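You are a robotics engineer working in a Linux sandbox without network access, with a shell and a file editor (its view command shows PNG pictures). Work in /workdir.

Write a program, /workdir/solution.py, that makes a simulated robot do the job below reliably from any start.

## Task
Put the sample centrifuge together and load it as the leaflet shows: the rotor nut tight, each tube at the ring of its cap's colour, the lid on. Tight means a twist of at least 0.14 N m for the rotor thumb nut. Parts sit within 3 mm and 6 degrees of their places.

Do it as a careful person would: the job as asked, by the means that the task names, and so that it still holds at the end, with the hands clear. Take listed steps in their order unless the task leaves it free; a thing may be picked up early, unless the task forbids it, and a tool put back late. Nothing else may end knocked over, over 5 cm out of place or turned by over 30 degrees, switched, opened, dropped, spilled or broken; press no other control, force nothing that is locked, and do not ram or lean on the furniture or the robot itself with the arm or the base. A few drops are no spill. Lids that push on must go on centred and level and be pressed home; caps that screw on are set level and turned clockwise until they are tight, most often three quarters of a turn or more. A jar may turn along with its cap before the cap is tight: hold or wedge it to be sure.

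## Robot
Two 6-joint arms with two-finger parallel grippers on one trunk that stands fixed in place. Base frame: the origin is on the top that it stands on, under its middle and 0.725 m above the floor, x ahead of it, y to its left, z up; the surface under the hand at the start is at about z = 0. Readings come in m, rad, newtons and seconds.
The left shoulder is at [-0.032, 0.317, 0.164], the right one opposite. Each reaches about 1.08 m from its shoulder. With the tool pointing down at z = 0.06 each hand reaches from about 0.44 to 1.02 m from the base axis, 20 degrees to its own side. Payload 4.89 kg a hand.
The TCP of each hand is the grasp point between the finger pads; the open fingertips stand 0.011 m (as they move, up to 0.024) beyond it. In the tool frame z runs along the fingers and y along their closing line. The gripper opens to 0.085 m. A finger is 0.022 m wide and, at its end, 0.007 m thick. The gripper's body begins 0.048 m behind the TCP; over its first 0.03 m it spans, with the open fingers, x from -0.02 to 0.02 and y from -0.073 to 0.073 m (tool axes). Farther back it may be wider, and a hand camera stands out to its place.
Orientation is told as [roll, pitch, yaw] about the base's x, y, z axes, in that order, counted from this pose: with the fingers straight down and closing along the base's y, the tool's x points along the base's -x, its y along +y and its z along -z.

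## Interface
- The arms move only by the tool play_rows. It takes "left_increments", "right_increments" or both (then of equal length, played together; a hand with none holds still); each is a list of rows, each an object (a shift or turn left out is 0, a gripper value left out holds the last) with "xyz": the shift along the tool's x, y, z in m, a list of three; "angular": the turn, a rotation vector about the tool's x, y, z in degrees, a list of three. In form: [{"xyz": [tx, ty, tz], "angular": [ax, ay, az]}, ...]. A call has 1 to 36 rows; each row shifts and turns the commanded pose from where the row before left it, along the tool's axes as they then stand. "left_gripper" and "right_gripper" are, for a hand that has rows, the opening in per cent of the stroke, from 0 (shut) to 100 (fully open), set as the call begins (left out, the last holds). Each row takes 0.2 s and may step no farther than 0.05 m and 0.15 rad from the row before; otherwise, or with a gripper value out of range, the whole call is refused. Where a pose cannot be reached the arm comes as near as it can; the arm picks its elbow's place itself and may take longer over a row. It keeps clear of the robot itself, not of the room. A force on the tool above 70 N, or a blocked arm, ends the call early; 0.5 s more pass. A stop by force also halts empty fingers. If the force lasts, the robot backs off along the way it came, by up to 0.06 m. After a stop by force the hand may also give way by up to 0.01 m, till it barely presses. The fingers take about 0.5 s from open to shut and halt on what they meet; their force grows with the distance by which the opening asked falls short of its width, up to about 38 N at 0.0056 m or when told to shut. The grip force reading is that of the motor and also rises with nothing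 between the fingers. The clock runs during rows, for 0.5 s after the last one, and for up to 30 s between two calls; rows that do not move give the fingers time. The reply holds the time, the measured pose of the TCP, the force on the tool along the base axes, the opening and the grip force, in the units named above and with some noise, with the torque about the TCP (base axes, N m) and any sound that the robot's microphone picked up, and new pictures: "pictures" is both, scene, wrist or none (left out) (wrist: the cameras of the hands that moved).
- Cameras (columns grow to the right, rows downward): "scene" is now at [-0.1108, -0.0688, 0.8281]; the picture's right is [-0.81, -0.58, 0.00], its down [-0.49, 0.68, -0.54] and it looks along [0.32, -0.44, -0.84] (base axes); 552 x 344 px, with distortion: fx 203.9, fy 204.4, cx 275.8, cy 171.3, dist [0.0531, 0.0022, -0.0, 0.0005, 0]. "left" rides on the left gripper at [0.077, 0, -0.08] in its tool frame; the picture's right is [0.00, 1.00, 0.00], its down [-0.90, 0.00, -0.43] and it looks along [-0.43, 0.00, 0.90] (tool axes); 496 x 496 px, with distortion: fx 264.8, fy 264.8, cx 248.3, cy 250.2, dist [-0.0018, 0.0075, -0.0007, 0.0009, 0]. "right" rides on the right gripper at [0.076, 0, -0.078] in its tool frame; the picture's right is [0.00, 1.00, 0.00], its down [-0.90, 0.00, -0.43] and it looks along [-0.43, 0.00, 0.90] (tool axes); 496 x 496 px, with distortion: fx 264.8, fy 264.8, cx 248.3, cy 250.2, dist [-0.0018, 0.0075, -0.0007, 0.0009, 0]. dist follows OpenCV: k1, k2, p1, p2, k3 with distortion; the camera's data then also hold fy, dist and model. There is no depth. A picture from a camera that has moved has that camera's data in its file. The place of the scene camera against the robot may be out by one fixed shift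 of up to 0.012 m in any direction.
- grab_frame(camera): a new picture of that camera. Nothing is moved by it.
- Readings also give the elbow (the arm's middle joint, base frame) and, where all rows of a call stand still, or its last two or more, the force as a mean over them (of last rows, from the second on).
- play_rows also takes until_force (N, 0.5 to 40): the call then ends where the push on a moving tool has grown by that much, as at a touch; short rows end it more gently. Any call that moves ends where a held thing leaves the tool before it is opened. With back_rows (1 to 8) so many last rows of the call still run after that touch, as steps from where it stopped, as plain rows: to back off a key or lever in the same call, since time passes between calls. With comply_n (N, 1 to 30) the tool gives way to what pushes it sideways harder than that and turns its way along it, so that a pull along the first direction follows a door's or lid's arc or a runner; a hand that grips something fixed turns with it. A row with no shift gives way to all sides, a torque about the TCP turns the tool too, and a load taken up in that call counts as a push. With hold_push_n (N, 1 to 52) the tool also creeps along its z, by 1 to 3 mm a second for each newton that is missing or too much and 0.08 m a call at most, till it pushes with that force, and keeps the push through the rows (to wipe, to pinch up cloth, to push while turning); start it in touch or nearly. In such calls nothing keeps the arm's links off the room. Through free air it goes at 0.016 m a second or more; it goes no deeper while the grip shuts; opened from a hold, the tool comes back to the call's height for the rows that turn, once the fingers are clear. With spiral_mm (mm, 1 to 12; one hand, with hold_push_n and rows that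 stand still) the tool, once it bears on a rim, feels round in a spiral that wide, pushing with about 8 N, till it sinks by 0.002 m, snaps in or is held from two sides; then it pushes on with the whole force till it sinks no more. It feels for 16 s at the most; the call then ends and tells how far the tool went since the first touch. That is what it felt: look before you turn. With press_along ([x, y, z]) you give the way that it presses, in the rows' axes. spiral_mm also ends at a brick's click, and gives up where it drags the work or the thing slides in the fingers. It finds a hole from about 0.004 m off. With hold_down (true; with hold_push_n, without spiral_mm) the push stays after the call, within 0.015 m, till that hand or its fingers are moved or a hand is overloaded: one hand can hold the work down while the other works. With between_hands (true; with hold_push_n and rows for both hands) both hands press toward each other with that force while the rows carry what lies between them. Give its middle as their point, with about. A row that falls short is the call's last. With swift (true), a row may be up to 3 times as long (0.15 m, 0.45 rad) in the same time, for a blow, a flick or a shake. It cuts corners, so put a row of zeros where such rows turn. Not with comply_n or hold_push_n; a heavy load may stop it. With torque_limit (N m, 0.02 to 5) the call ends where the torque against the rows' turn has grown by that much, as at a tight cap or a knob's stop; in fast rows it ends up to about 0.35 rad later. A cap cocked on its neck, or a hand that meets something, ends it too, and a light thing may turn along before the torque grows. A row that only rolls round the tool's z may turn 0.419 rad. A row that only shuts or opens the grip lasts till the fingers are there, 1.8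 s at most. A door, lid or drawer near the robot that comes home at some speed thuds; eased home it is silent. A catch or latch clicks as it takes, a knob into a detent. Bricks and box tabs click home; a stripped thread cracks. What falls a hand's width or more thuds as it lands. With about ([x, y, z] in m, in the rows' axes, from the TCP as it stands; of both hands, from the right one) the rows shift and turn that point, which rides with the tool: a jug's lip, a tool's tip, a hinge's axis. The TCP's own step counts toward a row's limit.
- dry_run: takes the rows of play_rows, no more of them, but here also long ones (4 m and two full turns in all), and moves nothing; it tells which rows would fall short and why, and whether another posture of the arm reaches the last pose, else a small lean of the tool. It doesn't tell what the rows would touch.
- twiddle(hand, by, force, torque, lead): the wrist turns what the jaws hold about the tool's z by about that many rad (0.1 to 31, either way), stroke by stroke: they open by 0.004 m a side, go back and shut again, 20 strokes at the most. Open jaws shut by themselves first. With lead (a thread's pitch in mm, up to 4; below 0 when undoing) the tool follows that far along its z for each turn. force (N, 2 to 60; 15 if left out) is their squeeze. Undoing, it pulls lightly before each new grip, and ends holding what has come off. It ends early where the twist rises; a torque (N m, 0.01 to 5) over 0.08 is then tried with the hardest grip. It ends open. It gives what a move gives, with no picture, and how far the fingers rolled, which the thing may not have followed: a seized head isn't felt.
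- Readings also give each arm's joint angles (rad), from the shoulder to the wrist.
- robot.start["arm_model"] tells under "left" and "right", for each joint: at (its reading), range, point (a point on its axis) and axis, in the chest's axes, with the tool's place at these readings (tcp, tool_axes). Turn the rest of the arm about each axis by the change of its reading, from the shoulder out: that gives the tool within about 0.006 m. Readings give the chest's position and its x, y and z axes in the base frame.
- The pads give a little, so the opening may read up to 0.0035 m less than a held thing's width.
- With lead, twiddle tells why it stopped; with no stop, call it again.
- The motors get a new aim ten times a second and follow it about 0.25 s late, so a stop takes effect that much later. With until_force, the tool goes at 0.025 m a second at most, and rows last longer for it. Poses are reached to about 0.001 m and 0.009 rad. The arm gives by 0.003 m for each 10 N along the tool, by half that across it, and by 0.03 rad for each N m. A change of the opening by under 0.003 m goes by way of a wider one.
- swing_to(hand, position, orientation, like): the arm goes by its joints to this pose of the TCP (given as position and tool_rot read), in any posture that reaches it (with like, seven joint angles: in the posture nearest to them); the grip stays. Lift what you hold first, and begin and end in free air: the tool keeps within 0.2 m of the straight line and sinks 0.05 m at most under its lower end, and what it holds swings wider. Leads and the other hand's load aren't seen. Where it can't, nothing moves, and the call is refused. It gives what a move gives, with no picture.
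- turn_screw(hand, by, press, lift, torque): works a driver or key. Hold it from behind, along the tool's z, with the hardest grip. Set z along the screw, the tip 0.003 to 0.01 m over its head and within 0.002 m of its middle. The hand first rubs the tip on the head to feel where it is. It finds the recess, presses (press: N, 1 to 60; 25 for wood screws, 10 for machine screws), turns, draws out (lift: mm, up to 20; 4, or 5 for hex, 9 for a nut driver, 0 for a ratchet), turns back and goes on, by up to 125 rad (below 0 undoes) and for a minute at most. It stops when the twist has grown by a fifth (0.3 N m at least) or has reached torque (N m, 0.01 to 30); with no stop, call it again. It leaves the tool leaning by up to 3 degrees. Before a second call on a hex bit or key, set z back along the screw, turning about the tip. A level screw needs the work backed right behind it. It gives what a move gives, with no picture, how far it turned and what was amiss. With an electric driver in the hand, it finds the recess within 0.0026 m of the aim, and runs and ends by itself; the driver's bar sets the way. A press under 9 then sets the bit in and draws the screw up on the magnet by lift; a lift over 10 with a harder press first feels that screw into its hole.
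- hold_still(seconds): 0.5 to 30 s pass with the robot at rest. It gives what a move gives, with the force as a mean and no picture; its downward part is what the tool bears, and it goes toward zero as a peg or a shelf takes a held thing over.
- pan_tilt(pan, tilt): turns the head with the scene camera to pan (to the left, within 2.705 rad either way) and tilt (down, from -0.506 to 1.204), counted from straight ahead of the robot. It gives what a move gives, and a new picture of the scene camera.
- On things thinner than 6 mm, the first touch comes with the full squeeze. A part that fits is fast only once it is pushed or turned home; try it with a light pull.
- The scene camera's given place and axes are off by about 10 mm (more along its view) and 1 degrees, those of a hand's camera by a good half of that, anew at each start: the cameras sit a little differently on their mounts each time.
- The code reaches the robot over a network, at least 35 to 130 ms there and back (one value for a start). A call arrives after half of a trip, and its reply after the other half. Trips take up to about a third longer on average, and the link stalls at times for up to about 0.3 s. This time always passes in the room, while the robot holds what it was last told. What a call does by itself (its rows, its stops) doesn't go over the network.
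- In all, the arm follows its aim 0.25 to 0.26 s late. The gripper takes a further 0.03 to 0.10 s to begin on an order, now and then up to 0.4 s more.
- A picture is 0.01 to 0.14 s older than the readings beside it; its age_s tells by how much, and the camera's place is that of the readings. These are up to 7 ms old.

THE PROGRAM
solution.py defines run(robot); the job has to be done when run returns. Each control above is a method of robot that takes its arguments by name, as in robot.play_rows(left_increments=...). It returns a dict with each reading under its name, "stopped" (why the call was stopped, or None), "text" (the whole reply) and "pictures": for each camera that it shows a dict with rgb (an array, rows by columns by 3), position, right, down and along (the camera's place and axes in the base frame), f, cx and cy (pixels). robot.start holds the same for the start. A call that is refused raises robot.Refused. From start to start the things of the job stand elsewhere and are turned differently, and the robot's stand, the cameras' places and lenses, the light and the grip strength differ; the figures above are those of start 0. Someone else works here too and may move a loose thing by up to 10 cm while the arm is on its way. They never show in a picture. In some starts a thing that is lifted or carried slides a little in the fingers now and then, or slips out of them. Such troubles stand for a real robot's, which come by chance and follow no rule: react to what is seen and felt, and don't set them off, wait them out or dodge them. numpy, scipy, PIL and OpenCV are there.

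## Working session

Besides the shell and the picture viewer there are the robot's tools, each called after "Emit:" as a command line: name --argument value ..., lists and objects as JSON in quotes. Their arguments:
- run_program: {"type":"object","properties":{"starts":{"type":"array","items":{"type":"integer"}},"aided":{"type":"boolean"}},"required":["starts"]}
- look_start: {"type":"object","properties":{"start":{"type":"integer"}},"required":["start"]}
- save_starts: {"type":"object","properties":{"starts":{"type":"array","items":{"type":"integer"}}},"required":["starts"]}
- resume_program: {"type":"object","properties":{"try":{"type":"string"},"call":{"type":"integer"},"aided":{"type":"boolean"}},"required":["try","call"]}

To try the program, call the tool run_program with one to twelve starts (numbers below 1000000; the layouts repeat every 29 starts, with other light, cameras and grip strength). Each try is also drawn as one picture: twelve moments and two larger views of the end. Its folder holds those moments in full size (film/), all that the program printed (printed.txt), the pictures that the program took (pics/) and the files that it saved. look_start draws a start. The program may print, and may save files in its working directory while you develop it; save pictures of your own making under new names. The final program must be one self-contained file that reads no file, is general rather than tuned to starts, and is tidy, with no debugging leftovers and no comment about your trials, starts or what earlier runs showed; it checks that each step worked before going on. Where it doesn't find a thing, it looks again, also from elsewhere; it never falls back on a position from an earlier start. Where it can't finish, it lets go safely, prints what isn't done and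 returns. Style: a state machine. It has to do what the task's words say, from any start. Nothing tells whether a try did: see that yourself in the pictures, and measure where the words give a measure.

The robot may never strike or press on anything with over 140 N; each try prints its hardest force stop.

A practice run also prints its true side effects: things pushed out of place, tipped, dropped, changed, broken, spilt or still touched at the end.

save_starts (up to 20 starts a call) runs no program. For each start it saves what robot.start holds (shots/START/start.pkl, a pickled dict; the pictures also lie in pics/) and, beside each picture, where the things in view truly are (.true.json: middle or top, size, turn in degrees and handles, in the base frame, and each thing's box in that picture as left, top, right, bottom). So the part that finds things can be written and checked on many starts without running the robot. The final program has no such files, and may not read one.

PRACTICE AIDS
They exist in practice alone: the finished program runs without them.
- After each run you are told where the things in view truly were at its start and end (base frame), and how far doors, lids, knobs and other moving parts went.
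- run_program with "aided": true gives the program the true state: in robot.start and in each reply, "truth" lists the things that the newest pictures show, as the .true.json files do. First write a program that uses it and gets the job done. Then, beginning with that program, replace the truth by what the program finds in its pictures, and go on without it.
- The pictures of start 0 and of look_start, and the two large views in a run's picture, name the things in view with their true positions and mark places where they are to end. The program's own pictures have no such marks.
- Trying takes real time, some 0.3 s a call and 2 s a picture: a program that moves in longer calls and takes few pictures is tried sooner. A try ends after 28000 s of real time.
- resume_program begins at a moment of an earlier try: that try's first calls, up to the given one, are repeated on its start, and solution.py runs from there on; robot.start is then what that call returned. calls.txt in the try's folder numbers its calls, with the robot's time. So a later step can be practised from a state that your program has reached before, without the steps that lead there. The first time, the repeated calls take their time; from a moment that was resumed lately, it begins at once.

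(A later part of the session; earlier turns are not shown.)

```bash
cd /workdir; cat src/a_head.py src/ca_parts.py src/g_plan.py
```

```text
"""Assemble and load the sample centrifuge with two arms.

The leaflet's order is rotor, clamp washer, thumb nut, six buckets, six tubes, lid.
A state machine (class Job) takes each part through find, grip, carry, fit and check.
All places come from the hand cameras, whose mounts are calibrated on the rotor first.
Lengths are in metres, angles in radians.
"""
import functools
import heapq
import itertools
import math
from collections import Counter
from dataclasses import dataclass
from enum import Enum, auto
from statistics import median_low
from typing import NamedTuple

import cv2
import numpy as np
from scipy.ndimage import distance_transform_edt, label, maximum_filter
from scipy.optimize import least_squares, linear_sum_assignment
from scipy.spatial.transform import Rotation

HANDS = ("left", "right")
UP = np.array([0.0, 0.0, 1.0])
NO_BALLS = np.empty((0, 4))



# ---------------------------------------------------------------- the parts

TOP, FOOT, HOLE, NEAR, FAR = range(5)   # a circle is the rim of a top, foot or hole, or shows toward or off the camera
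RING_PITCH = 0.047              # distance of the rotor's rings from its axis
RING_ANGLES = np.radians([90, 270, 30, 210, 150, 330])      # from the slot, in opposite pairs
COLOURS = ("red", "yellow", "blue")
ROTOR_TOP = 0.111               # z of the rings, once the rotor is on
NUT_TIGHT = 0.138               # z of the nut's underside, once it is screwed down
BENCH = (-0.1, 0.72)            # the range of x that the bench covers
HUES = {"red": (0.0, 0.25), "yellow": (0.85, 0.3), "green": (2.3, 0.35), "blue": (3.9, 0.3)}


@dataclass(frozen=True, eq=False)
class Kind:
    """A sort of part. Heights count from its underside."""
    name: str
    count: int
    radius: float
    height: float
    marks: tuple                # circles to find it by: radius, height, weight
    circles: tuple              # edges to measure it by: radius, height, side
    flanks: tuple = ()          # more of them, along its sides: radius, lower and upper height
    collar: float = 0.0         # height at which a wider top begins, which may hide what is under it
    profile: tuple = ()         # of a part that can fall over: its circles and flanks as they show from the side
    lies: tuple = ()            # of such a part when it lies: z of the middle of its underside, and its axis's lean
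    width: float = 0.0          # between the fingers
    hold: float = 0.0           # height of the middle of the grip
    bite: float = 0.0           # how far the fingertips reach past that
    floor: float = -1.0         # height of what the fingertips must stay above
    stands: float = 0.0         # z of the underside at the start
    enters: float = 0.0         # z of the underside where it first meets its seat
    sits: float = 0.0           # z of the underside when it is home


BASE = Kind("base", 1, 0.089, 0.103,
            marks=((0.0781, 0.103, 0.35), (0.0835, 0.103, 0.35), (0.0199, 0.049, 0.3)),
            circles=((0.0779, 0.1032, TOP), (0.0832, 0.1032, TOP), (0.0198, 0.0488, TOP)))
ROTOR = Kind("rotor", 1, 0.066, 0.026,
             marks=((0.066, 0.005, 1.0),),
             circles=((0.0659, 0.0079, FAR), (0.0661, 0.0008, NEAR)),
             width=0.034, hold=0.018, bite=0.0085, floor=0.008, enters=0.154, sits=0.103)
WASHER = Kind("washer", 1, 0.016, 0.009,
              marks=((0.016, 0.009, 0.55), (0.0044, 0.009, 0.45)),
              circles=((0.0161, 0.0088, TOP), (0.0044, 0.0089, TOP), (0.016, -0.0003, NEAR)),
              width=0.0315, hold=0.005, bite=0.004, floor=0.0, enters=0.154, sits=0.129)
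NUT = Kind("nut", 1, 0.016, 0.016,
           marks=((0.0155, 0.016, 0.55), (0.0042, 0.016, 0.45)),
           circles=((0.016, 0.015, FAR), (0.0043, 0.016, TOP), (0.016, 0.0057, NEAR)),
           width=0.032, hold=0.01, bite=0.007, floor=0.0, enters=0.154, sits=0.146)
BUCKET = Kind("bucket", 6, 0.0142, 0.063,
              marks=((0.014, 0.0635, 0.5), (0.0097, 0.0635, 0.5)),
              circles=((0.0139, 0.0633, TOP), (0.0098, 0.0634, HOLE), (0.011, 0.004, NEAR)),
              flanks=((0.011, 0.005, 0.048),), collar=0.053,
              profile=(((0.0139, 0.0633, TOP), (0.0098, 0.0634, HOLE), (0.0139, 0.053, NEAR),
                      (0.011, 0.0042, NEAR), (0.0072, 0.0, FOOT)),
                       ((0.011, 0.005, 0.048), (0.0139, 0.055, 0.0615))),
              lies=(0.0108, 1.515),
              width=0.028, hold=0.058, bite=0.009, enters=0.111, sits=0.0575)
TUBE = Kind("tube", 6, 0.01, 0.1,
            marks=((0.01, 0.1, 1.0),),
            circles=((0.0099, 0.0997, TOP), (0.01, 0.0845, NEAR), (0.0063, 0.007, NEAR)),
            flanks=((0.008, 0.035, 0.072),), collar=0.0845,
            profile=(((0.0099, 0.0997, TOP), (0.01, 0.0845, NEAR)), ((0.008, 0.018, 0.078), (0.01, 0.087, 0.098))),
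            lies=(0.0078, 1.545),
            width=0.0204, hold=0.092, bite=0.012, stands=0.006, enters=0.1205, sits=0.062)
LID = Kind("lid", 1, 0.089, 0.1,
           marks=((0.0865, 0.004, 0.4), (0.0868, 0.0735, 0.25), (0.0136, 0.1003, 0.35)),
           circles=((0.0884, 0.001, NEAR), (0.0836, 0.0077, NEAR), (0.0836, 0.001, FAR), (0.0883, 0.0077, FAR),
                    (0.0863, 0.0739, FAR), (0.0138, 0.0997, FAR)),
           width=0.028, hold=0.088, bite=0.011, floor=0.074, enters=0.103, sits=0.095)
KINDS = (BASE, ROTOR, WASHER, NUT, BUCKET, TUBE, LID)


def ring_middles():
    return np.array([point(RING_PITCH * heading(angle), 0.008) for angle in RING_ANGLES])


def circle(radius, z, count=24):
    angles = (np.arange(count) + 0.5) * 2 * math.pi / count
    return np.column_stack([radius * np.cos(angles), radius * np.sin(angles), np.full(count, z)])


def outline(kind, eye):
    """Points and tangents of a part's edges, as they show to an eye given in the part's frame."""
    points, tangents = [], []
    off_axis = math.hypot(eye[0], eye[1])
    circles, flanks = kind.circles, kind.flanks
    if kind.profile and eye[2] - kind.height < 0.45 * off_axis:
        circles, flanks = kind.profile
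    for radius, z, side in circles:
        outward = circle(1.0, 0.0, 60 if radius > 0.05 else 28 if radius > 0.005 else 16)
        rim = radius * outward + z * UP
        facing = ((eye - rim) * outward).sum(1) / np.linalg.norm(eye - rim, axis=1)
        from_above = np.full(len(rim), eye[2] - z > 0.2 * off_axis)
        shown = {TOP: from_above | (facing > 0.1), FOOT: (z - eye[2] > 0.2 * off_axis) | (facing > 0.1),
                 HOLE: from_above, NEAR: facing > 0.1, FAR: facing < 0.0}[side]
        points.append(rim[shown])
        tangents.append(np.cross(UP, outward[shown]))
    for (radius, low, high), side in itertools.product(flanks if off_axis > 0.02 else (), (1, -1)):
        foot = radius * heading(bearing(eye) + side * math.acos(radius / off_axis))
        points.append(foot + np.outer(np.linspace(low, high, 2 + int((high - low) / 0.0053)), UP))
        tangents += [UP] * len(points[-1])
    if kind is ROTOR:
        points += [middle + circle(0.018, 0.0) for middle in ring_middles()]
        tangents += [np.cross(UP, circle(1.0, 0.0))] * len(RING_ANGLES)
    if kind is BASE:
        for quarter, (tang, length) in enumerate([(0.0086, 0.003), (0.0055, 0.0062)] * 2):
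            out, along = heading(quarter * math.pi / 2), heading((quarter + 1) * math.pi / 2)
            points += [tang * out + step * along + 0.127 * UP for step in np.linspace(-length, length, 8)]
            points += [0.095 * out + side * step * along + 0.047 * UP
                       for step in np.linspace(0.068, 0.086, 5) for side in (1, -1)]
            tangents += [along] * 18
    points, tangents = np.vstack(points), np.vstack(tangents)
    if kind.collar and eye[2] > kind.height:
        at_collar = points + (eye - points) * (kind.collar - points[:, 2:]) / (eye[2] - points[:, 2:])
        shown = (points[:, 2] >= kind.collar) | (np.hypot(at_collar[:, 0], at_collar[:, 1]) > kind.radius)
        return points[shown], tangents[shown]
    return points, tangents


def lying_place(kind, xy, yaw):
    """The place of a part that lies with its middle at this point and its top toward this bearing."""
    z, lean = kind.lies
    axes = Rotation.from_euler("ZY", [yaw, lean]).as_matrix()
    return Place(point(np.subtract(xy[:2], kind.height / 2 * axes[:2, 2]), z), axes)


def reversed_place(kind, place):
    return lying_place(kind, place.at(kind.height / 2 * UP), bearing(-place.axes[:, 2]))


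def at_rest(kind, place):
    """The nearest place in which a part stands or lies on the bench."""
    if place.axes[2, 2] < 0.5:
        return lying_place(kind, place.at(kind.height / 2 * UP), bearing(place.axes[:, 2]))
    return Place.upright(place.origin, kind.stands, place.yaw)


def balls_of(kind, place):
    """Balls that hold a part."""
    size = min(kind.radius + 0.002, 0.022)
    rim = circle(max(kind.radius - size, 0.0), 0.0, 12 if kind.radius > size else 1)
    end = min(size, kind.height / 2) if kind.radius > size else 0.4 * min(size, kind.height)
    levels = np.linspace(end, kind.height - end, math.ceil(kind.height / (1.5 * size)))
    middles = place.at(np.vstack([rim + level * UP for level in levels]))
    return np.column_stack([middles, np.full(len(middles), size)])


# ---------------------------------------------------------------- planning grips

YAWS = np.radians(np.arange(-180, 180, 15))
SLACK = 0.02            # how much wider than the part the fingers open
CARRY_Z = 0.19          # z of a carried part's underside over the centrifuge
STEEP = 1.22            # the largest pitch at which a hand can stand a part down


class Plan(NamedTuple):
    """How to take a part. One that is not direct has to be set down and taken anew."""
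    cost: float
    hand: str
    thing: Thing
    pose: Pose
    direct: bool


def girth(thing, yaw):
    """A part's width between the fingers; a lying one can also be taken by its two ends."""
    endwise = thing.lying and abs(heading(yaw) @ thing.place.axes[:, 2]) < 0.5
    return thing.kind.height if endwise else thing.kind.width


def opening_for(thing, yaw):
    return girth(thing, yaw) + (SLACK / 2 if thing.lying else SLACK)


def can_stand_up(thing, pose):
    """Whether a hand that takes the part in this pose can turn it upright over the bench."""
    return -pose.axes[:, 2] @ thing.place.axes[:, 2] > math.cos(STEEP)


def grip_pose(thing, yaw, pitch):
    """The tool pose with the pads round the part's grip and their corners clear of what is under it.

    A lying part that the hand could not stand up is taken by its middle.
    """
    kind = thing.kind
    across, _, along = Pose(UP, yaw, pitch).axes.T
    hold = kind.hold if can_stand_up(thing, Pose(UP, yaw, pitch)) else kind.height / 2
    tip = thing.place.at(hold * UP) + kind.bite * along
    lean = abs(across[2])
    too_low = max(0.0, max(thing.place.origin[2] + kind.floor, 0.0) + 0.002 - (tip[2] - PAD * lean))
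    aside = min(0.007, too_low / lean) if lean > 0.1 else 0.0
    tip += math.copysign(aside, pitch) * across + (too_low - aside * lean) / along[2] * along
    return Pose(tip - TIP * along, yaw, pitch)


def grip_poses(thing, yaw, pitch):
    """The proper grip, and makeshifts for a part that is up against something; each with its cost.

    A steep grip on a flat part may stop short, and a lying part that is only moved may be taken near an end.
    """
    kind, pose = thing.kind, grip_pose(thing, yaw, pitch)
    yield 0.0, pose
    if kind in (WASHER, NUT) and abs(pitch) > 0.7:
        for short in (0.004, 0.008, 0.011):
            yield 600 * short, pose.shifted(math.copysign(short, pitch) * heading(yaw))
    if thing.lying and girth(thing, yaw) == kind.width and not can_stand_up(thing, pose):
        for share in (-0.33, 0.33):
            yield 2.0, pose.shifted(share * kind.height * heading(yaw))


def fingertips(pose):
    """The point midway between the fingertips."""
    return pose.p + TIP * pose.axes[:, 2]


def fingertip_z(pose):
    """Height of the lowest corner of the fingers."""
    return fingertips(pose)[2] - PAD * abs(math.sin(pose.pitch))


def backed_off(pose, by=0.07):
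    """The pose from which the hand looks at a part before it goes in: straight down, or if steep along its fingers."""
    return pose.shifted(by * (UP if abs(pose.pitch) < 0.55 else -pose.axes[:, 2]))


def lifted(pose, thing):
    return pose.shifted(0.115 * UP) if thing.kind is TUBE and not thing.lying else backed_off(pose)


def held_as(thing, pose):
    """The part's place in the frame of a tool that has shut on it."""
    place = thing.place
    if thing.kind is not ROTOR and not thing.lying:
        place = Place.upright(thing.xy, place.origin[2], pose.yaw)
    held = place.within(pose.frame)
    return held._replace(origin=held.origin - (0, held.at(thing.kind.height / 2 * UP)[1], 0))


def upright_pitch(held):
    """The tool's pitch at which the held part is upright."""
    x, y, z = held.axes[:, 2]
    return math.atan2(x, -z) if abs(y) < 0.5 else math.pi / 2


def steepest(kind):
    """The largest pitch at which a hand can fit a part."""
    return STEEP if kind.lies else 0.5


def put_pose(held, origin, yaw, lean=0.0):
    """The tool pose that has the held part at this point, upright or leaning."""
    pitch = upright_pitch(held)
    pose = Pose(origin, yaw, pitch - math.copysign(lean, pitch))
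    return pose.shifted(-pose.axes @ held.origin)


def resting(kind, held):
    """How a held part can be set down: the z of its origin, and its lean."""
    low, high = (-0.5, 0.5) if kind is TUBE else (-0.85, STEEP)
    return kind.lies if kind.lies and not low < upright_pitch(held) < high else (kind.stands, 0.0)


def seat_yaws(kind, held, seat):
    """Tool yaws for a seat, the best first: the slot on the tang, or the fingers along the circle of rings."""
    if kind is ROTOR:
        return seat.yaw - bearing(put_pose(held, UP, 0.0).axes @ held.axes[:, 0]) + np.array([0, math.pi])
    if kind in (BUCKET, TUBE):
        return seat.yaw + np.add.outer((0, math.pi), (0, -0.35, 0.35)).ravel()
    return YAWS


class Planner:
    """Chooses the hand and the poses for taking a part and for putting it down."""
    PITCHES = ((0.0,), (0.17, -0.17, 0.35, -0.35), (0.09, 0.26, -0.26, 0.44, -0.44, 0.52, -0.52),
               (0.6, -0.6, 0.68, -0.68, 0.76, -0.76, 0.85, 0.95))

    def __init__(self, scout):
        self.scout, self.rig, self.room = scout, scout.rig, scout.room
        self.failures = []          # the grips (hand, pose) that did not work

    def strain(self, hand, pose, gap):
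        """The cost of a pose that leaves this gap."""
        arm = self.rig.arms[hand]
        body = arm.body(pose)
        low = body.hand[body.hand[:, 2] - body.hand[:, 3] < 0.052]
        over_clutter = ramp(self.scout.clearance(low[:, :2]).min(initial=1.0), 0.025, 0.0)
        return (2 * ramp(gap, 0.03, 0.0) + 15 * ramp(gap, Rig.SAFE, 0.0) + 0.1 * abs(body.roll) + 4 * over_clutter
                + (5 if pose.pitch > 0 else 7) * abs(pose.pitch) + ramp(arm.azimuth(pose)[1], 0.65, 0.9))

    def doubt(self, hand, pose):
        """The cost of a grip for being like those that failed, or for having its fingers in the same places."""
        cost = 0.0
        for side, failed in self.failures:
            off, turn = apart(fingertips(pose), fingertips(failed)), pose.yaw - failed.yaw
            unlike = math.hypot(wrap(turn), 2 * (pose.pitch - failed.pitch), 15 * off)
            if side == hand and off < 0.04:
                cost += 1 + 5 * ramp(unlike, 0.6, 0.0) + 15 * (unlike < 0.1)
            if off < 0.012 and abs(wrap(turn, math.pi)) < 0.1:
                cost += 4
        return cost

    def grip_cost(self, hand, thing, pose):
        """The cost of taking a thing in this pose, or None if that cannot be done."""
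        rig, opening, up = self.rig, opening_for(thing, pose.yaw), lifted(pose, thing)
        gap = rig.gap(hand, pose, opening, NO_BALLS, [thing], low=True) if opening < STROKE else -1.0
        if gap > 0:
            gap = min(gap, rig.gap(hand, up, opening, balls_of(thing.kind, held_as(thing, pose)), [thing], low=True),
                      rig.gap(hand, backed_off(pose, 0.03), opening, NO_BALLS, [thing], low=True))
        if gap <= 0 or not rig.can_make_way(hand, [pose, up], opening):
            return None
        cramped = rig.gap(hand, pose.shifted(CARRY_Z * UP), thing.kind.width, NO_BALLS) < Rig.SAFE
        pads = fingertips(pose) + np.outer((1, -1), (opening / 2 + 0.004) * pose.axes[:, 1])
        cluttered = ramp(self.scout.clearance(pads).min(), 0.012, 0.0) if pads[0, 2] < 0.03 else 0.0
        return self.strain(hand, pose, gap) + (2 + 8 * thing.lying) * cluttered + 1.5 * cramped + self.doubt(hand, pose)

    def grips(self, hand, thing, pitches):
        """Feasible grip poses, each with its cost. Their yaws count from a lying part's axis or the nearest foot."""
        foot = min((arm.foot for arm in self.rig.arms.values()), key=lambda foot: apart(foot, thing.xy))
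        yaws = bearing(thing.place.axes[:, 2]) + YAWS[::6] if thing.lying else bearing(thing.xy - foot[:2]) + YAWS
        for pitch, yaw in itertools.product(pitches, wrap(yaws)):
            for extra, pose in grip_poses(thing, yaw, pitch):
                cost = self.grip_cost(hand, thing, pose)
                if cost is not None:
                    yield cost + extra, pose

    def puts(self, hand, kind, held, origin, yaws, height, lean=0.0):
        """Feasible poses that put a held part at a point, coming down from this height, each with its cost."""
        load = balls_of(kind, held)
        for yaw in yaws:
            pose = put_pose(held, origin, yaw, lean)
            seated = [self.room.base] if origin[2] > 0.03 else []
            gap = self.rig.gap(hand, pose, kind.width + SLACK, load, seated, low=True)
            if gap > 0:
                over = pose.shifted((height - origin[2]) * UP)
                gap = min(gap, *(self.rig.gap(hand, each, kind.width + SLACK, load, seated, low=True)
                                 for each in ([over] if seated else [over, backed_off(pose)])))
            if gap > 0:
                yield self.strain(hand, pose, gap), pose

    def fits(self, hand, kind, held, seat):
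        """Feasible poses that put a held part on its seat, each with its cost."""
        if abs(upright_pitch(held)) < steepest(kind):
            for cost, pose in self.puts(hand, kind, held, seat.origin, seat_yaws(kind, held, seat), CARRY_Z):
                yield cost + (kind in (BUCKET, TUBE)) * 0.4 * abs(wrap(pose.yaw - seat.yaw)), pose

    def plans(self, thing, seat, pitches):
        """For each hand its cheapest grip that also serves at the seat, and its cheapest one with set-downs."""
        kind = thing.kind
        for hand in self.scout.hands:
            grips = sorted(self.grips(hand, thing, pitches), key=lambda grip: grip[0])
            hopeless = set()
            for cost, pose in grips:
                held = held_as(thing, pose)
                pitch = round(upright_pitch(held), 2)
                if abs(pitch) < steepest(kind) - 0.1 and pitch not in hopeless:
                    fits = [each for each, _ in self.fits(hand, kind, held, seat)]
                    if fits:
                        yield Plan(cost + min(fits), hand, thing, pose, True)
                        break
                    if kind is not ROTOR:
                        hopeless.add(pitch)
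            if grips and (thing.lying or kind is not TUBE):
                yield min((Plan(cost + (16 if resting(kind, held_as(thing, pose))[1] else 7), hand, thing, pose, False)
                           for cost, pose in grips), key=lambda plan: plan.cost)

    def best(self, things, seat):
        """The cheapest plan for one of these things, or None; the hand leans only as far as it has to."""
        plans = []
        for pitches, enough in zip(self.PITCHES, (4, 7, 10, 0)):
            plans += [plan for thing in things for plan in self.plans(thing, seat, pitches)]
            if any(plan.cost < enough for plan in plans):
                break
        return min(plans, key=lambda plan: plan.cost, default=None)

    def bare_spots(self, near, seat, size):
        """Points of bare bench with this much room, the roomy ones on the way to the seat first."""
        spots = self.scout.cells * (1, 1, 0)
        spare = self.scout.clearance(spots) - size
        costs = (np.linalg.norm(spots - near, axis=1) + np.linalg.norm(spots - seat.origin, axis=1)
                 - 10 * np.minimum(spare, 0.04))
        chosen = []
        for index in np.argsort(costs):
            if spare[index] > 0.012 and all(apart(spots[index], other) > 0.03 for other in chosen):
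                chosen.append(spots[index])
        return chosen

    def set_downs(self, hand, kind, held, seat):
        """Poses that put a held part where it can be taken better: on bare bench, an upright tube in the rack."""
        room, (z, lean) = self.room, resting(kind, held)
        racked = kind is TUBE and not lean
        spots = (list(filter(room.vacant, room.holes[::-1])) if racked
                 else self.bare_spots(self.rig.pose(hand).p, seat, kind.radius))
        for spot in spots:
            puts = sorted(self.puts(hand, kind, held, point(spot, z), YAWS[::2], 0.08, lean), key=lambda put: put[0])
            for cost, pose in puts[:None if lean else 1]:
                thing = Thing(kind, held.carried_by(pose.frame), 1.0)
                balls = balls_of(kind, thing.place)
                if racked or (cost < 5 + 7 * abs(pose.pitch) and room.thing_gap(balls) > 0.02
                              and (self.scout.clearance(balls) - balls[:, 3]).min() > 0.008
                              and any(plan.cost < (14 if lean else 4)
                                      for plan in self.plans(thing, seat, (-0.44, 0.85) if lean else (0.0,)))):
                    yield pose
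```

```bash
cd /workdir; cat src/d_room.py
```

```text
# ---------------------------------------------------------------- the room and the moves through it

class Trouble(Exception):
    """A step did not work out."""


class NoWay(Trouble):
    """A move was not begun, as no safe way was found for it."""


class Room:
    """What the arms must keep clear of."""
    POLE = np.vstack([chain((0, 0, 0), (0, 0, 0.18), 0.05, 5), chain((0, 0, 0.2), (-0.05, 0, 0.9), 0.035, 14)])
    LEAFLETS = 0.263    # how far from the wall the foot of a leaning leaflet may be

    def __init__(self):
        self.wall = -0.5            # y of the wall at the bench's right end; till it is seen, close by the arm
        self.back = 0.65            # x of the wall behind the bench, likewise; leaflets lean on it
        self.clutter = 0.16         # what is not mapped stays below this
        self.base = None
        self.things = []
        self.nooks = []             # points known to lie in front of the leaflets
        self.holes = []             # the rack's holes that tubes were taken from

    def add(self, thing):
        self.things.append(thing)
        if thing.sure:
            self.nooks.append(thing.xy + (thing.kind.radius + 0.015, 0))

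    def vacant(self, xy, but=None):
        """Whether no mapped thing is at this point."""
        return all(apart(xy, thing.xy) > 0.8 * thing.kind.radius for thing in self.things if thing is not but)

    def remove(self, thing):
        if thing in self.things:
            self.things.remove(thing)

    def wall_gap(self, balls):
        x, y, z, radius = balls.T
        foot = np.full(len(balls), self.back - self.LEAFLETS)
        for nook in self.nooks:
            if nook[0] > self.back - self.LEAFLETS:
                foot = np.where(np.abs(y - nook[1]) < 0.11, np.maximum(foot, nook[0]), foot)
        leaflets = np.maximum((foot - x) * 0.81 + z * 0.59, z - 0.27)
        return float((np.minimum(np.minimum(y - self.wall, self.back - 0.008 - x), leaflets) - radius).min())

    def thing_gap(self, balls, skip=()):
        things = [thing for thing in (self.base, *self.things) if thing and thing not in skip]
        if not things or not len(balls):
            return 1.0
        x, y, radius, top = np.array([row for thing in things for row in thing.cylinders()]).T
        side = np.hypot(balls[:, :1] - x, balls[:, 1:2] - y) - radius
        above = balls[:, 2:3] - top
        gaps = np.where((side > 0) & (above > 0), np.hypot(side, above), np.maximum(side, above))
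        return float((gaps - balls[:, 3:]).min())


def shortest_path(start, goal, stations, leg):
    """A* search from start to goal by way of the stations; leg gives the poses between two, or None."""
    def distance(a, b):
        return np.linalg.norm(a.p - b.p) + 0.03 * abs(wrap(a.yaw - b.yaw)) + 0.03

    nodes, paths, queue = [start, goal, *stations], {}, [(0.0, 0.0, 0, 0)]
    for _ in range(600):
        while queue and queue[0][2] in paths:
            heapq.heappop(queue)
        if not queue:
            break
        _, cost, index, parent = heapq.heappop(queue)
        poses = leg(nodes[parent], nodes[index]) if index else []
        if poses is None:
            continue
        paths[index] = paths.get(parent, []) + poses
        if index == 1:
            return paths[index]
        for other, node in enumerate(nodes):
            if other not in paths:
                total = cost + distance(nodes[index], node)
                heapq.heappush(queue, (total + 1.5 * distance(node, goal), total, other, index))
    return None


class Rig:
    """The robot with its newest readings, its commanded poses and safe moves."""
    SAFE = 0.008        # the least gap that a planned pose may leave

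    def __init__(self, robot, room):
        self.robot, self.room = robot, room
        self.readings = dict(robot.start)
        self.arms = {hand: Arm(hand, robot.start["arm_model"][hand]) for hand in HANDS}
        self.aim = {hand: self.frame(hand) for hand in HANDS}
        self.lenses = {hand: camera_of(robot.start["pictures"][hand]).within(self.frame(hand)) for hand in HANDS}
        self.mounts = {hand: np.zeros(6) for hand in HANDS}
        self.loads = {hand: NO_BALLS for hand in HANDS}
        self.rests = {hand: self.rest_poses(self.arms[hand]) for hand in HANDS}
        self.stops = {hand: min(0.24, self.housing_angle(hand) - 0.02) for hand in HANDS}
        self.knocks = 0

    @staticmethod
    def other(hand):
        return HANDS[hand == "left"]

    @staticmethod
    def rest_poses(arm):
        """Poses high over the bench, to wait in or to pass through, each with its balls."""
        rests = []
        for angle, radius, z in itertools.product(np.radians(np.arange(-150, 151, 15)),
                                                  (0.3, 0.42, 0.55), (0.36, 0.5, 0.62)):
            pose = Pose(point(arm.foot + radius * heading(angle), z), angle)
            body = arm.body(pose)
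            if body and pose.p[0] > (-0.2 if abs(pose.p[1]) > 0.25 else 0.0):
                rests.append((pose, body.balls))
        return rests

    # readings

    def frame(self, hand):
        turn = Rotation.from_euler("xyz", self.readings[f"{hand}_tool_rot"]).as_matrix()
        return Place(np.array(self.readings[f"{hand}_position"], float), turn @ Pose(UP).axes)

    def pose(self, hand):
        _, pitch, yaw = self.readings[f"{hand}_tool_rot"]
        return Pose(np.array(self.readings[f"{hand}_position"], float), yaw, pitch)

    def width(self, hand):
        return self.readings[f"{hand}_width"]

    def force(self, hand):
        return np.array(self.readings[f"{hand}_force"], float)

    def housing_angle(self, hand):
        """How far the shoulder housing points from straight ahead toward the other arm."""
        return math.pi / 2 + self.arms[hand].side * self.readings[f"{hand}_joint angles"][0]

    def balls(self, hand):
        """The balls of an arm as it stands, with its load."""
        arm, pose = self.arms[hand], self.pose(hand)
        body = arm.body(pose, self.width(hand))
        return np.vstack([arm.column, body.balls if body else placed(arm.HAND, pose),
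                          placed(self.loads[hand], pose)])

    def view_of(self, hand, reply):
        """A hand's picture. Its camera's place is reckoned from the tool's, which reads more exactly."""
        tool = self.frame(hand)
        return View(reply["pictures"][hand], self.lenses[hand].carried_by(tool), self.mounts[hand], tool,
                    self.width(hand), hand, self.screens(hand, self.pose(hand)))

    def screens(self, hand, pose):
        """Balls for those parts of the robot that may hide the bench from a hand in this pose."""
        arm = self.arms[hand]
        body = arm.body(pose)
        return np.vstack([arm.column, self.balls(self.other(hand)), Room.POLE, *([body.shoulder] if body else [])])

    # plain moves

    def call(self, control, hand, /, **arguments):
        """Run a control; after a stop the commanded pose is the measured one."""
        reply = getattr(self.robot, control)(**arguments)
        self.readings.update(reply)
        if "out of reach" in reply["text"]:
            reply["stopped"] = reply["stopped"] or "out of reach"
        if reply["stopped"] or control != "play_rows" or {"hold_push_n", "comply_n"} & set(arguments):
            self.aim[hand] = self.frame(hand)
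        return reply

    def rows(self, hand, poses):
        """A row for the step to each pose, each with the place that it leads to."""
        places = [self.aim[hand], *(pose.frame for pose in poses)]
        steps = [place.within(before) for before, place in zip(places, places[1:])]
        rows = [{"xyz": step.origin.tolist(), "angular": Rotation.from_matrix(step.axes).as_rotvec(True).tolist()}
                for step in steps]
        return list(zip(rows, places[1:]))

    def reaches(self, hand, poses):
        """Whether the controller finds all of these poses within reach, and clear of the robot itself."""
        rows = [row for row, _ in self.rows(hand, poses[::-math.ceil(len(poses) / 36)][::-1])]
        try:
            return "would fall short" not in self.robot.dry_run(**{f"{hand}_increments": rows})["text"]
        except self.robot.Refused:
            return True

    def play(self, hand, poses, opening=None, rest=0, **options):
        """Play one row to each pose, then rest for some rows. Returns the last reply."""
        steps = self.rows(hand, poses)
        steps += [({}, steps[-1][1] if steps else self.aim[hand])] * rest
        if opening is not None:
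            options[f"{hand}_gripper"] = float(np.clip(100 * opening / STROKE, 0, 100))
        pictures = options.pop("pictures", "none")
        while True:
            batch, steps = steps[:36], steps[36:]
            self.aim[hand] = batch[-1][1]
            options[f"{hand}_increments"] = [row for row, _ in batch]
            reply = self.call("play_rows", hand, pictures="none" if steps else pictures, **options)
            if reply["stopped"] or not steps:
                return reply

    def line(self, hand, goal, step=0.03):
        """Poses along the straight line from the commanded pose to the goal."""
        position, axes = self.aim[hand]
        yaw = math.atan2(-axes[0, 1], axes[1, 1])
        start = np.array([*position, yaw, math.atan2(axes[2, 0], -axes[2, 2])])
        end = np.array([*goal.p, yaw + wrap(goal.yaw - yaw), goal.pitch])
        count = math.ceil(max(np.linalg.norm(goal.p - position) / step, np.linalg.norm((end - start)[3:]) / 0.1, 1))
        return [Pose(row[:3], *row[3:]) for row in np.linspace(start, end, count + 1)[1:]]

    def slide(self, hand, goal, step=0.03, **options):
        return self.play(hand, self.line(hand, goal, step), **options)

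    def settle(self, hand, goal, spot=(0, 0, 0)):
        """Come down to the goal in stages, each making up for what a spot of the tool frame missed sideways.

        Returns how far the aim has to be shifted for that.
        """
        offset = np.zeros(3)
        for height in (0.012, 0.008, 0.004, 0.0):
            reply = self.slide(hand, goal.shifted(offset + height * UP), 0.005, until_force=6, rest=1)
            miss = (goal.p + goal.axes @ spot - self.frame(hand).at(spot)) * (1, 1, 0)
            if reply["stopped"] or np.linalg.norm(miss) < 0.0004:
                break
            offset += np.clip(0.8 * miss, -0.003, 0.003)
        return offset

    def look(self, hand, opening=None):
        """A picture of the hand's camera, with the arm at rest."""
        return self.view_of(hand, self.play(hand, [], opening, rest=2, pictures="wrist"))

    def unfold(self, hand):
        """Swing an arm that reaches over backward into the usual posture: first upright, then round to the front."""
        arm = self.arms[hand]
        turn, lean, _, bend, _, _, roll = self.readings[f"{hand}_joint angles"]
        if arm.reach(lean, bend)[0] > 0 and abs(turn) < 2:
            return
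        for share in (1.0, 0.5, 0.0):
            pose, joints = arm.tucked(share * turn, share * roll)
            self.check_arrival(hand, pose, self.call("swing_to", hand, hand=hand, position=pose.p.tolist(),
                                                     orientation=[0.0, 0.0, pose.yaw], like=joints))

    def check_arrival(self, hand, goal, reply):
        """Raise Trouble if a move through free air did not reach its goal."""
        miss, stop = np.linalg.norm(self.pose(hand).p - goal.p), reply["stopped"] or ""
        self.knocks += "blocked" in stop or "force" in stop
        if miss > 0.006:
            self.aim[hand] = self.frame(hand)
        if stop or miss > 0.012:
            raise Trouble(f"the {hand} arm did not arrive: {stop or 'it fell short'}")

    # planned moves

    def housing_gap(self, hand, body):
        """How far the shoulder housing, which hangs as low as the bowl's lip, stays short of the centrifuge.

        The arm is stiff so near its foot: a millimetre there counts as ten at the hand.
        """
        arm = self.arms[hand]
        if self.stops:
            return wrap(arm.side * bearing(body.aside) - math.pi / 2) + math.pi / 2 - self.stops[hand]
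        offset = self.room.base.place.origin - arm.foot
        along, across = offset @ body.aside, arm.side * np.cross(offset, body.aside)[2]
        if along < 0 or np.linalg.norm(offset) > 0.279:
            return 1.0
        return 10 * (math.hypot(max(along - 0.194, 0), max(across - 0.018, 0)) - 0.0838) if across > 0 else -1.0

    def gap(self, hand, pose, opening=STROKE, load=None, skip=(), low=False, others=None):
        """The smallest gap that this pose leaves.

        The fingers and the load may touch the things in skip; with low, they may near the bench.
        """
        arm, room = self.arms[hand], self.room
        body = arm.body(pose, opening)
        if body is None:
            return -1.0
        load = placed(self.loads[hand] if load is None else load, pose)
        ends, middle = np.vstack([body.fingers, load]), np.vstack([body.links, body.hand])
        balls = np.vstack([body.shoulder, middle, ends])
        high = middle if low else np.vstack([middle, ends])
        if others is None:
            others = self.arms[self.other(hand)].column
        return min(room.wall_gap(balls[:len(balls) - low * len(load)]), room.thing_gap(middle),
                   room.thing_gap(body.shoulder, [room.base]), room.thing_gap(ends, skip) + 0.008 * low,
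                   float((high[:, 2] - high[:, 3]).min()) - room.clutter + 0.015, self.housing_gap(hand, body),
                   *(each.guard_gap(np.vstack([body.hand, body.fingers])) for each in self.arms.values()),
                   arm.self_gap(body, load) - 0.008, ball_gap(balls, np.vstack([others, Room.POLE])) - 0.008)

    def route(self, hand, goal, opening, others):
        """Poses to the goal that leave a safe gap, or near a tight end a gap that grows from there on."""
        arm, start = self.arms[hand], self.pose(hand)
        ends = [(end, self.gap(hand, end, opening, others=others)) for end in (start, goal)]

        def clear(pose, least):
            near = [gap - 0.003 + 0.15 * np.linalg.norm(pose.p - end.p) for end, gap in ends]
            return self.gap(hand, pose, opening, others=others) >= max(min(least, *near), -0.9)

        def leg(first, last, least):
            poses = arm.sweep(first, last, 0.04 if least > self.SAFE else 0.02)
            return poses if all(clear(pose, least) for pose in poses) else None

        if min(gap for _, gap in ends) < -0.9:
            return None
        tops = [[end.at_height(max(end.p[2], z)) for end in (start, goal)] for z in (0.2, 0.25, 0.3, 0.36, 0.44)]
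        for least in (0.03, 0.02, self.SAFE):
            for stops in [[], *tops]:
                legs = [leg(*pair, least) for pair in zip([start, *stops], [*stops, goal])]
                if all(legs):
                    return sum(legs, [])
            if least < 0.03:
                chance = np.random.default_rng(0)
                stations = [Pose(end.p + chance.normal(0.07 * UP, 0.07), end.yaw + chance.normal(0, 0.6),
                                 end.pitch * chance.random()) for end in (start, goal) for _ in range(40)]
                stations += [*sum(tops, []), *(pose for pose, _ in self.rests[hand])]
                path = shortest_path(start, goal, [pose for pose in stations if clear(pose, least)],
                                     functools.partial(leg, least=least))
                if path:
                    return path
        return None

    def rests_clear_of(self, hand, balls):
        """Rest poses of a hand that are clear of the room and of these balls: the roomy and near ones first."""
        here = self.pose(hand).p
        rests = [(max(0.045 - ball_gap(own, balls), 0), np.linalg.norm(pose.p - here), pose)
                 for pose, own in self.rests[hand] if self.room.wall_gap(own) > 0.02]
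        for lacking, _, pose in sorted(rests, key=lambda rest: rest[:2]):
            if lacking < 0.03 and self.gap(hand, pose) > 0.02:
                yield pose

    def can_make_way(self, hand, poses, opening):
        """Whether the other arm has a rest pose that leaves room for these poses."""
        other = self.other(hand)
        return (apart(poses[0].p, self.arms[other].foot) > 0.36
                or next(self.rests_clear_of(other, self.swept(hand, poses, opening)), None) is not None)

    def swept(self, hand, poses, opening=STROKE):
        bodies = [self.arms[hand].body(pose, opening) for pose in poses]
        return np.vstack([self.arms[hand].column] + [body.balls for body in bodies if body]
                         + [placed(self.loads[hand], pose) for pose in poses])

    def make_way(self, hand, poses, opening=STROKE):
        """Move the other arm, if it is in the way of these poses. Returns whether they are free."""
        other, needed = self.other(hand), self.swept(hand, poses, opening)
        if ball_gap(self.balls(other)[len(self.arms[other].column):], needed) > 0.035:
            return True
        return self.retire(other, self.rests_clear_of(other, np.vstack([needed, self.balls(hand)])))

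    def retire(self, hand, rests):
        """Go to the first of these poses that can be reached as the other arm stands. Returns whether one could."""
        for pose in itertools.islice(rests, 8):
            path = self.route(hand, pose, self.width(hand), self.balls(self.other(hand)))
            if path and self.reaches(hand, path):
                self.follow(hand, path)
                return True
        return False

    def follow(self, hand, path, opening=None, **options):
        reply = self.play(hand, self.line(hand, path[0], 0.045) + path[1:], opening, **options)
        self.check_arrival(hand, path[-1], reply)
        return reply

    def travel(self, hand, goal, opening=None, then=(), **options):
        """Go to a pose through free air; the other arm first makes way, also for the poses that follow."""
        other = self.other(hand)
        width = self.width(hand) if opening is None else max(opening, self.width(hand))
        path = self.route(hand, goal, width, self.arms[other].column)
        if path is None:
            raise NoWay(f"no way for the {hand} arm")
        if not self.make_way(hand, [*path[::2], goal, *then], width):
            self.step_aside(hand, [goal, *then], width)
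            path = self.route(hand, goal, width, self.balls(other))
            if path is None:
                raise NoWay(f"the {other} arm is in the way")
        if not self.reaches(hand, [*path, *then]):
            raise NoWay(f"the {hand} arm would fall short")
        return self.follow(hand, path, opening, **options)

    def step_aside(self, hand, poses, opening):
        """Draw this arm back so that the other one can get out of the way of these poses."""
        if self.make_way(hand, poses, opening):
            return
        homes = [pose for pose in self.rests_clear_of(hand, self.balls(self.other(hand))) if pose.p[0] > 0.25]
        self.retire(hand, sorted(homes, key=lambda pose: self.arms[hand].side * pose.p[1]))
        if not self.make_way(hand, poses, opening):
            raise NoWay(f"the {self.other(hand)} arm cannot make way")

    def look_from(self, hand, pose, opening=None, then=()):
        reply = self.travel(hand, pose, opening, then, rest=2, pictures="wrist")
        return self.view_of(hand, reply)
```

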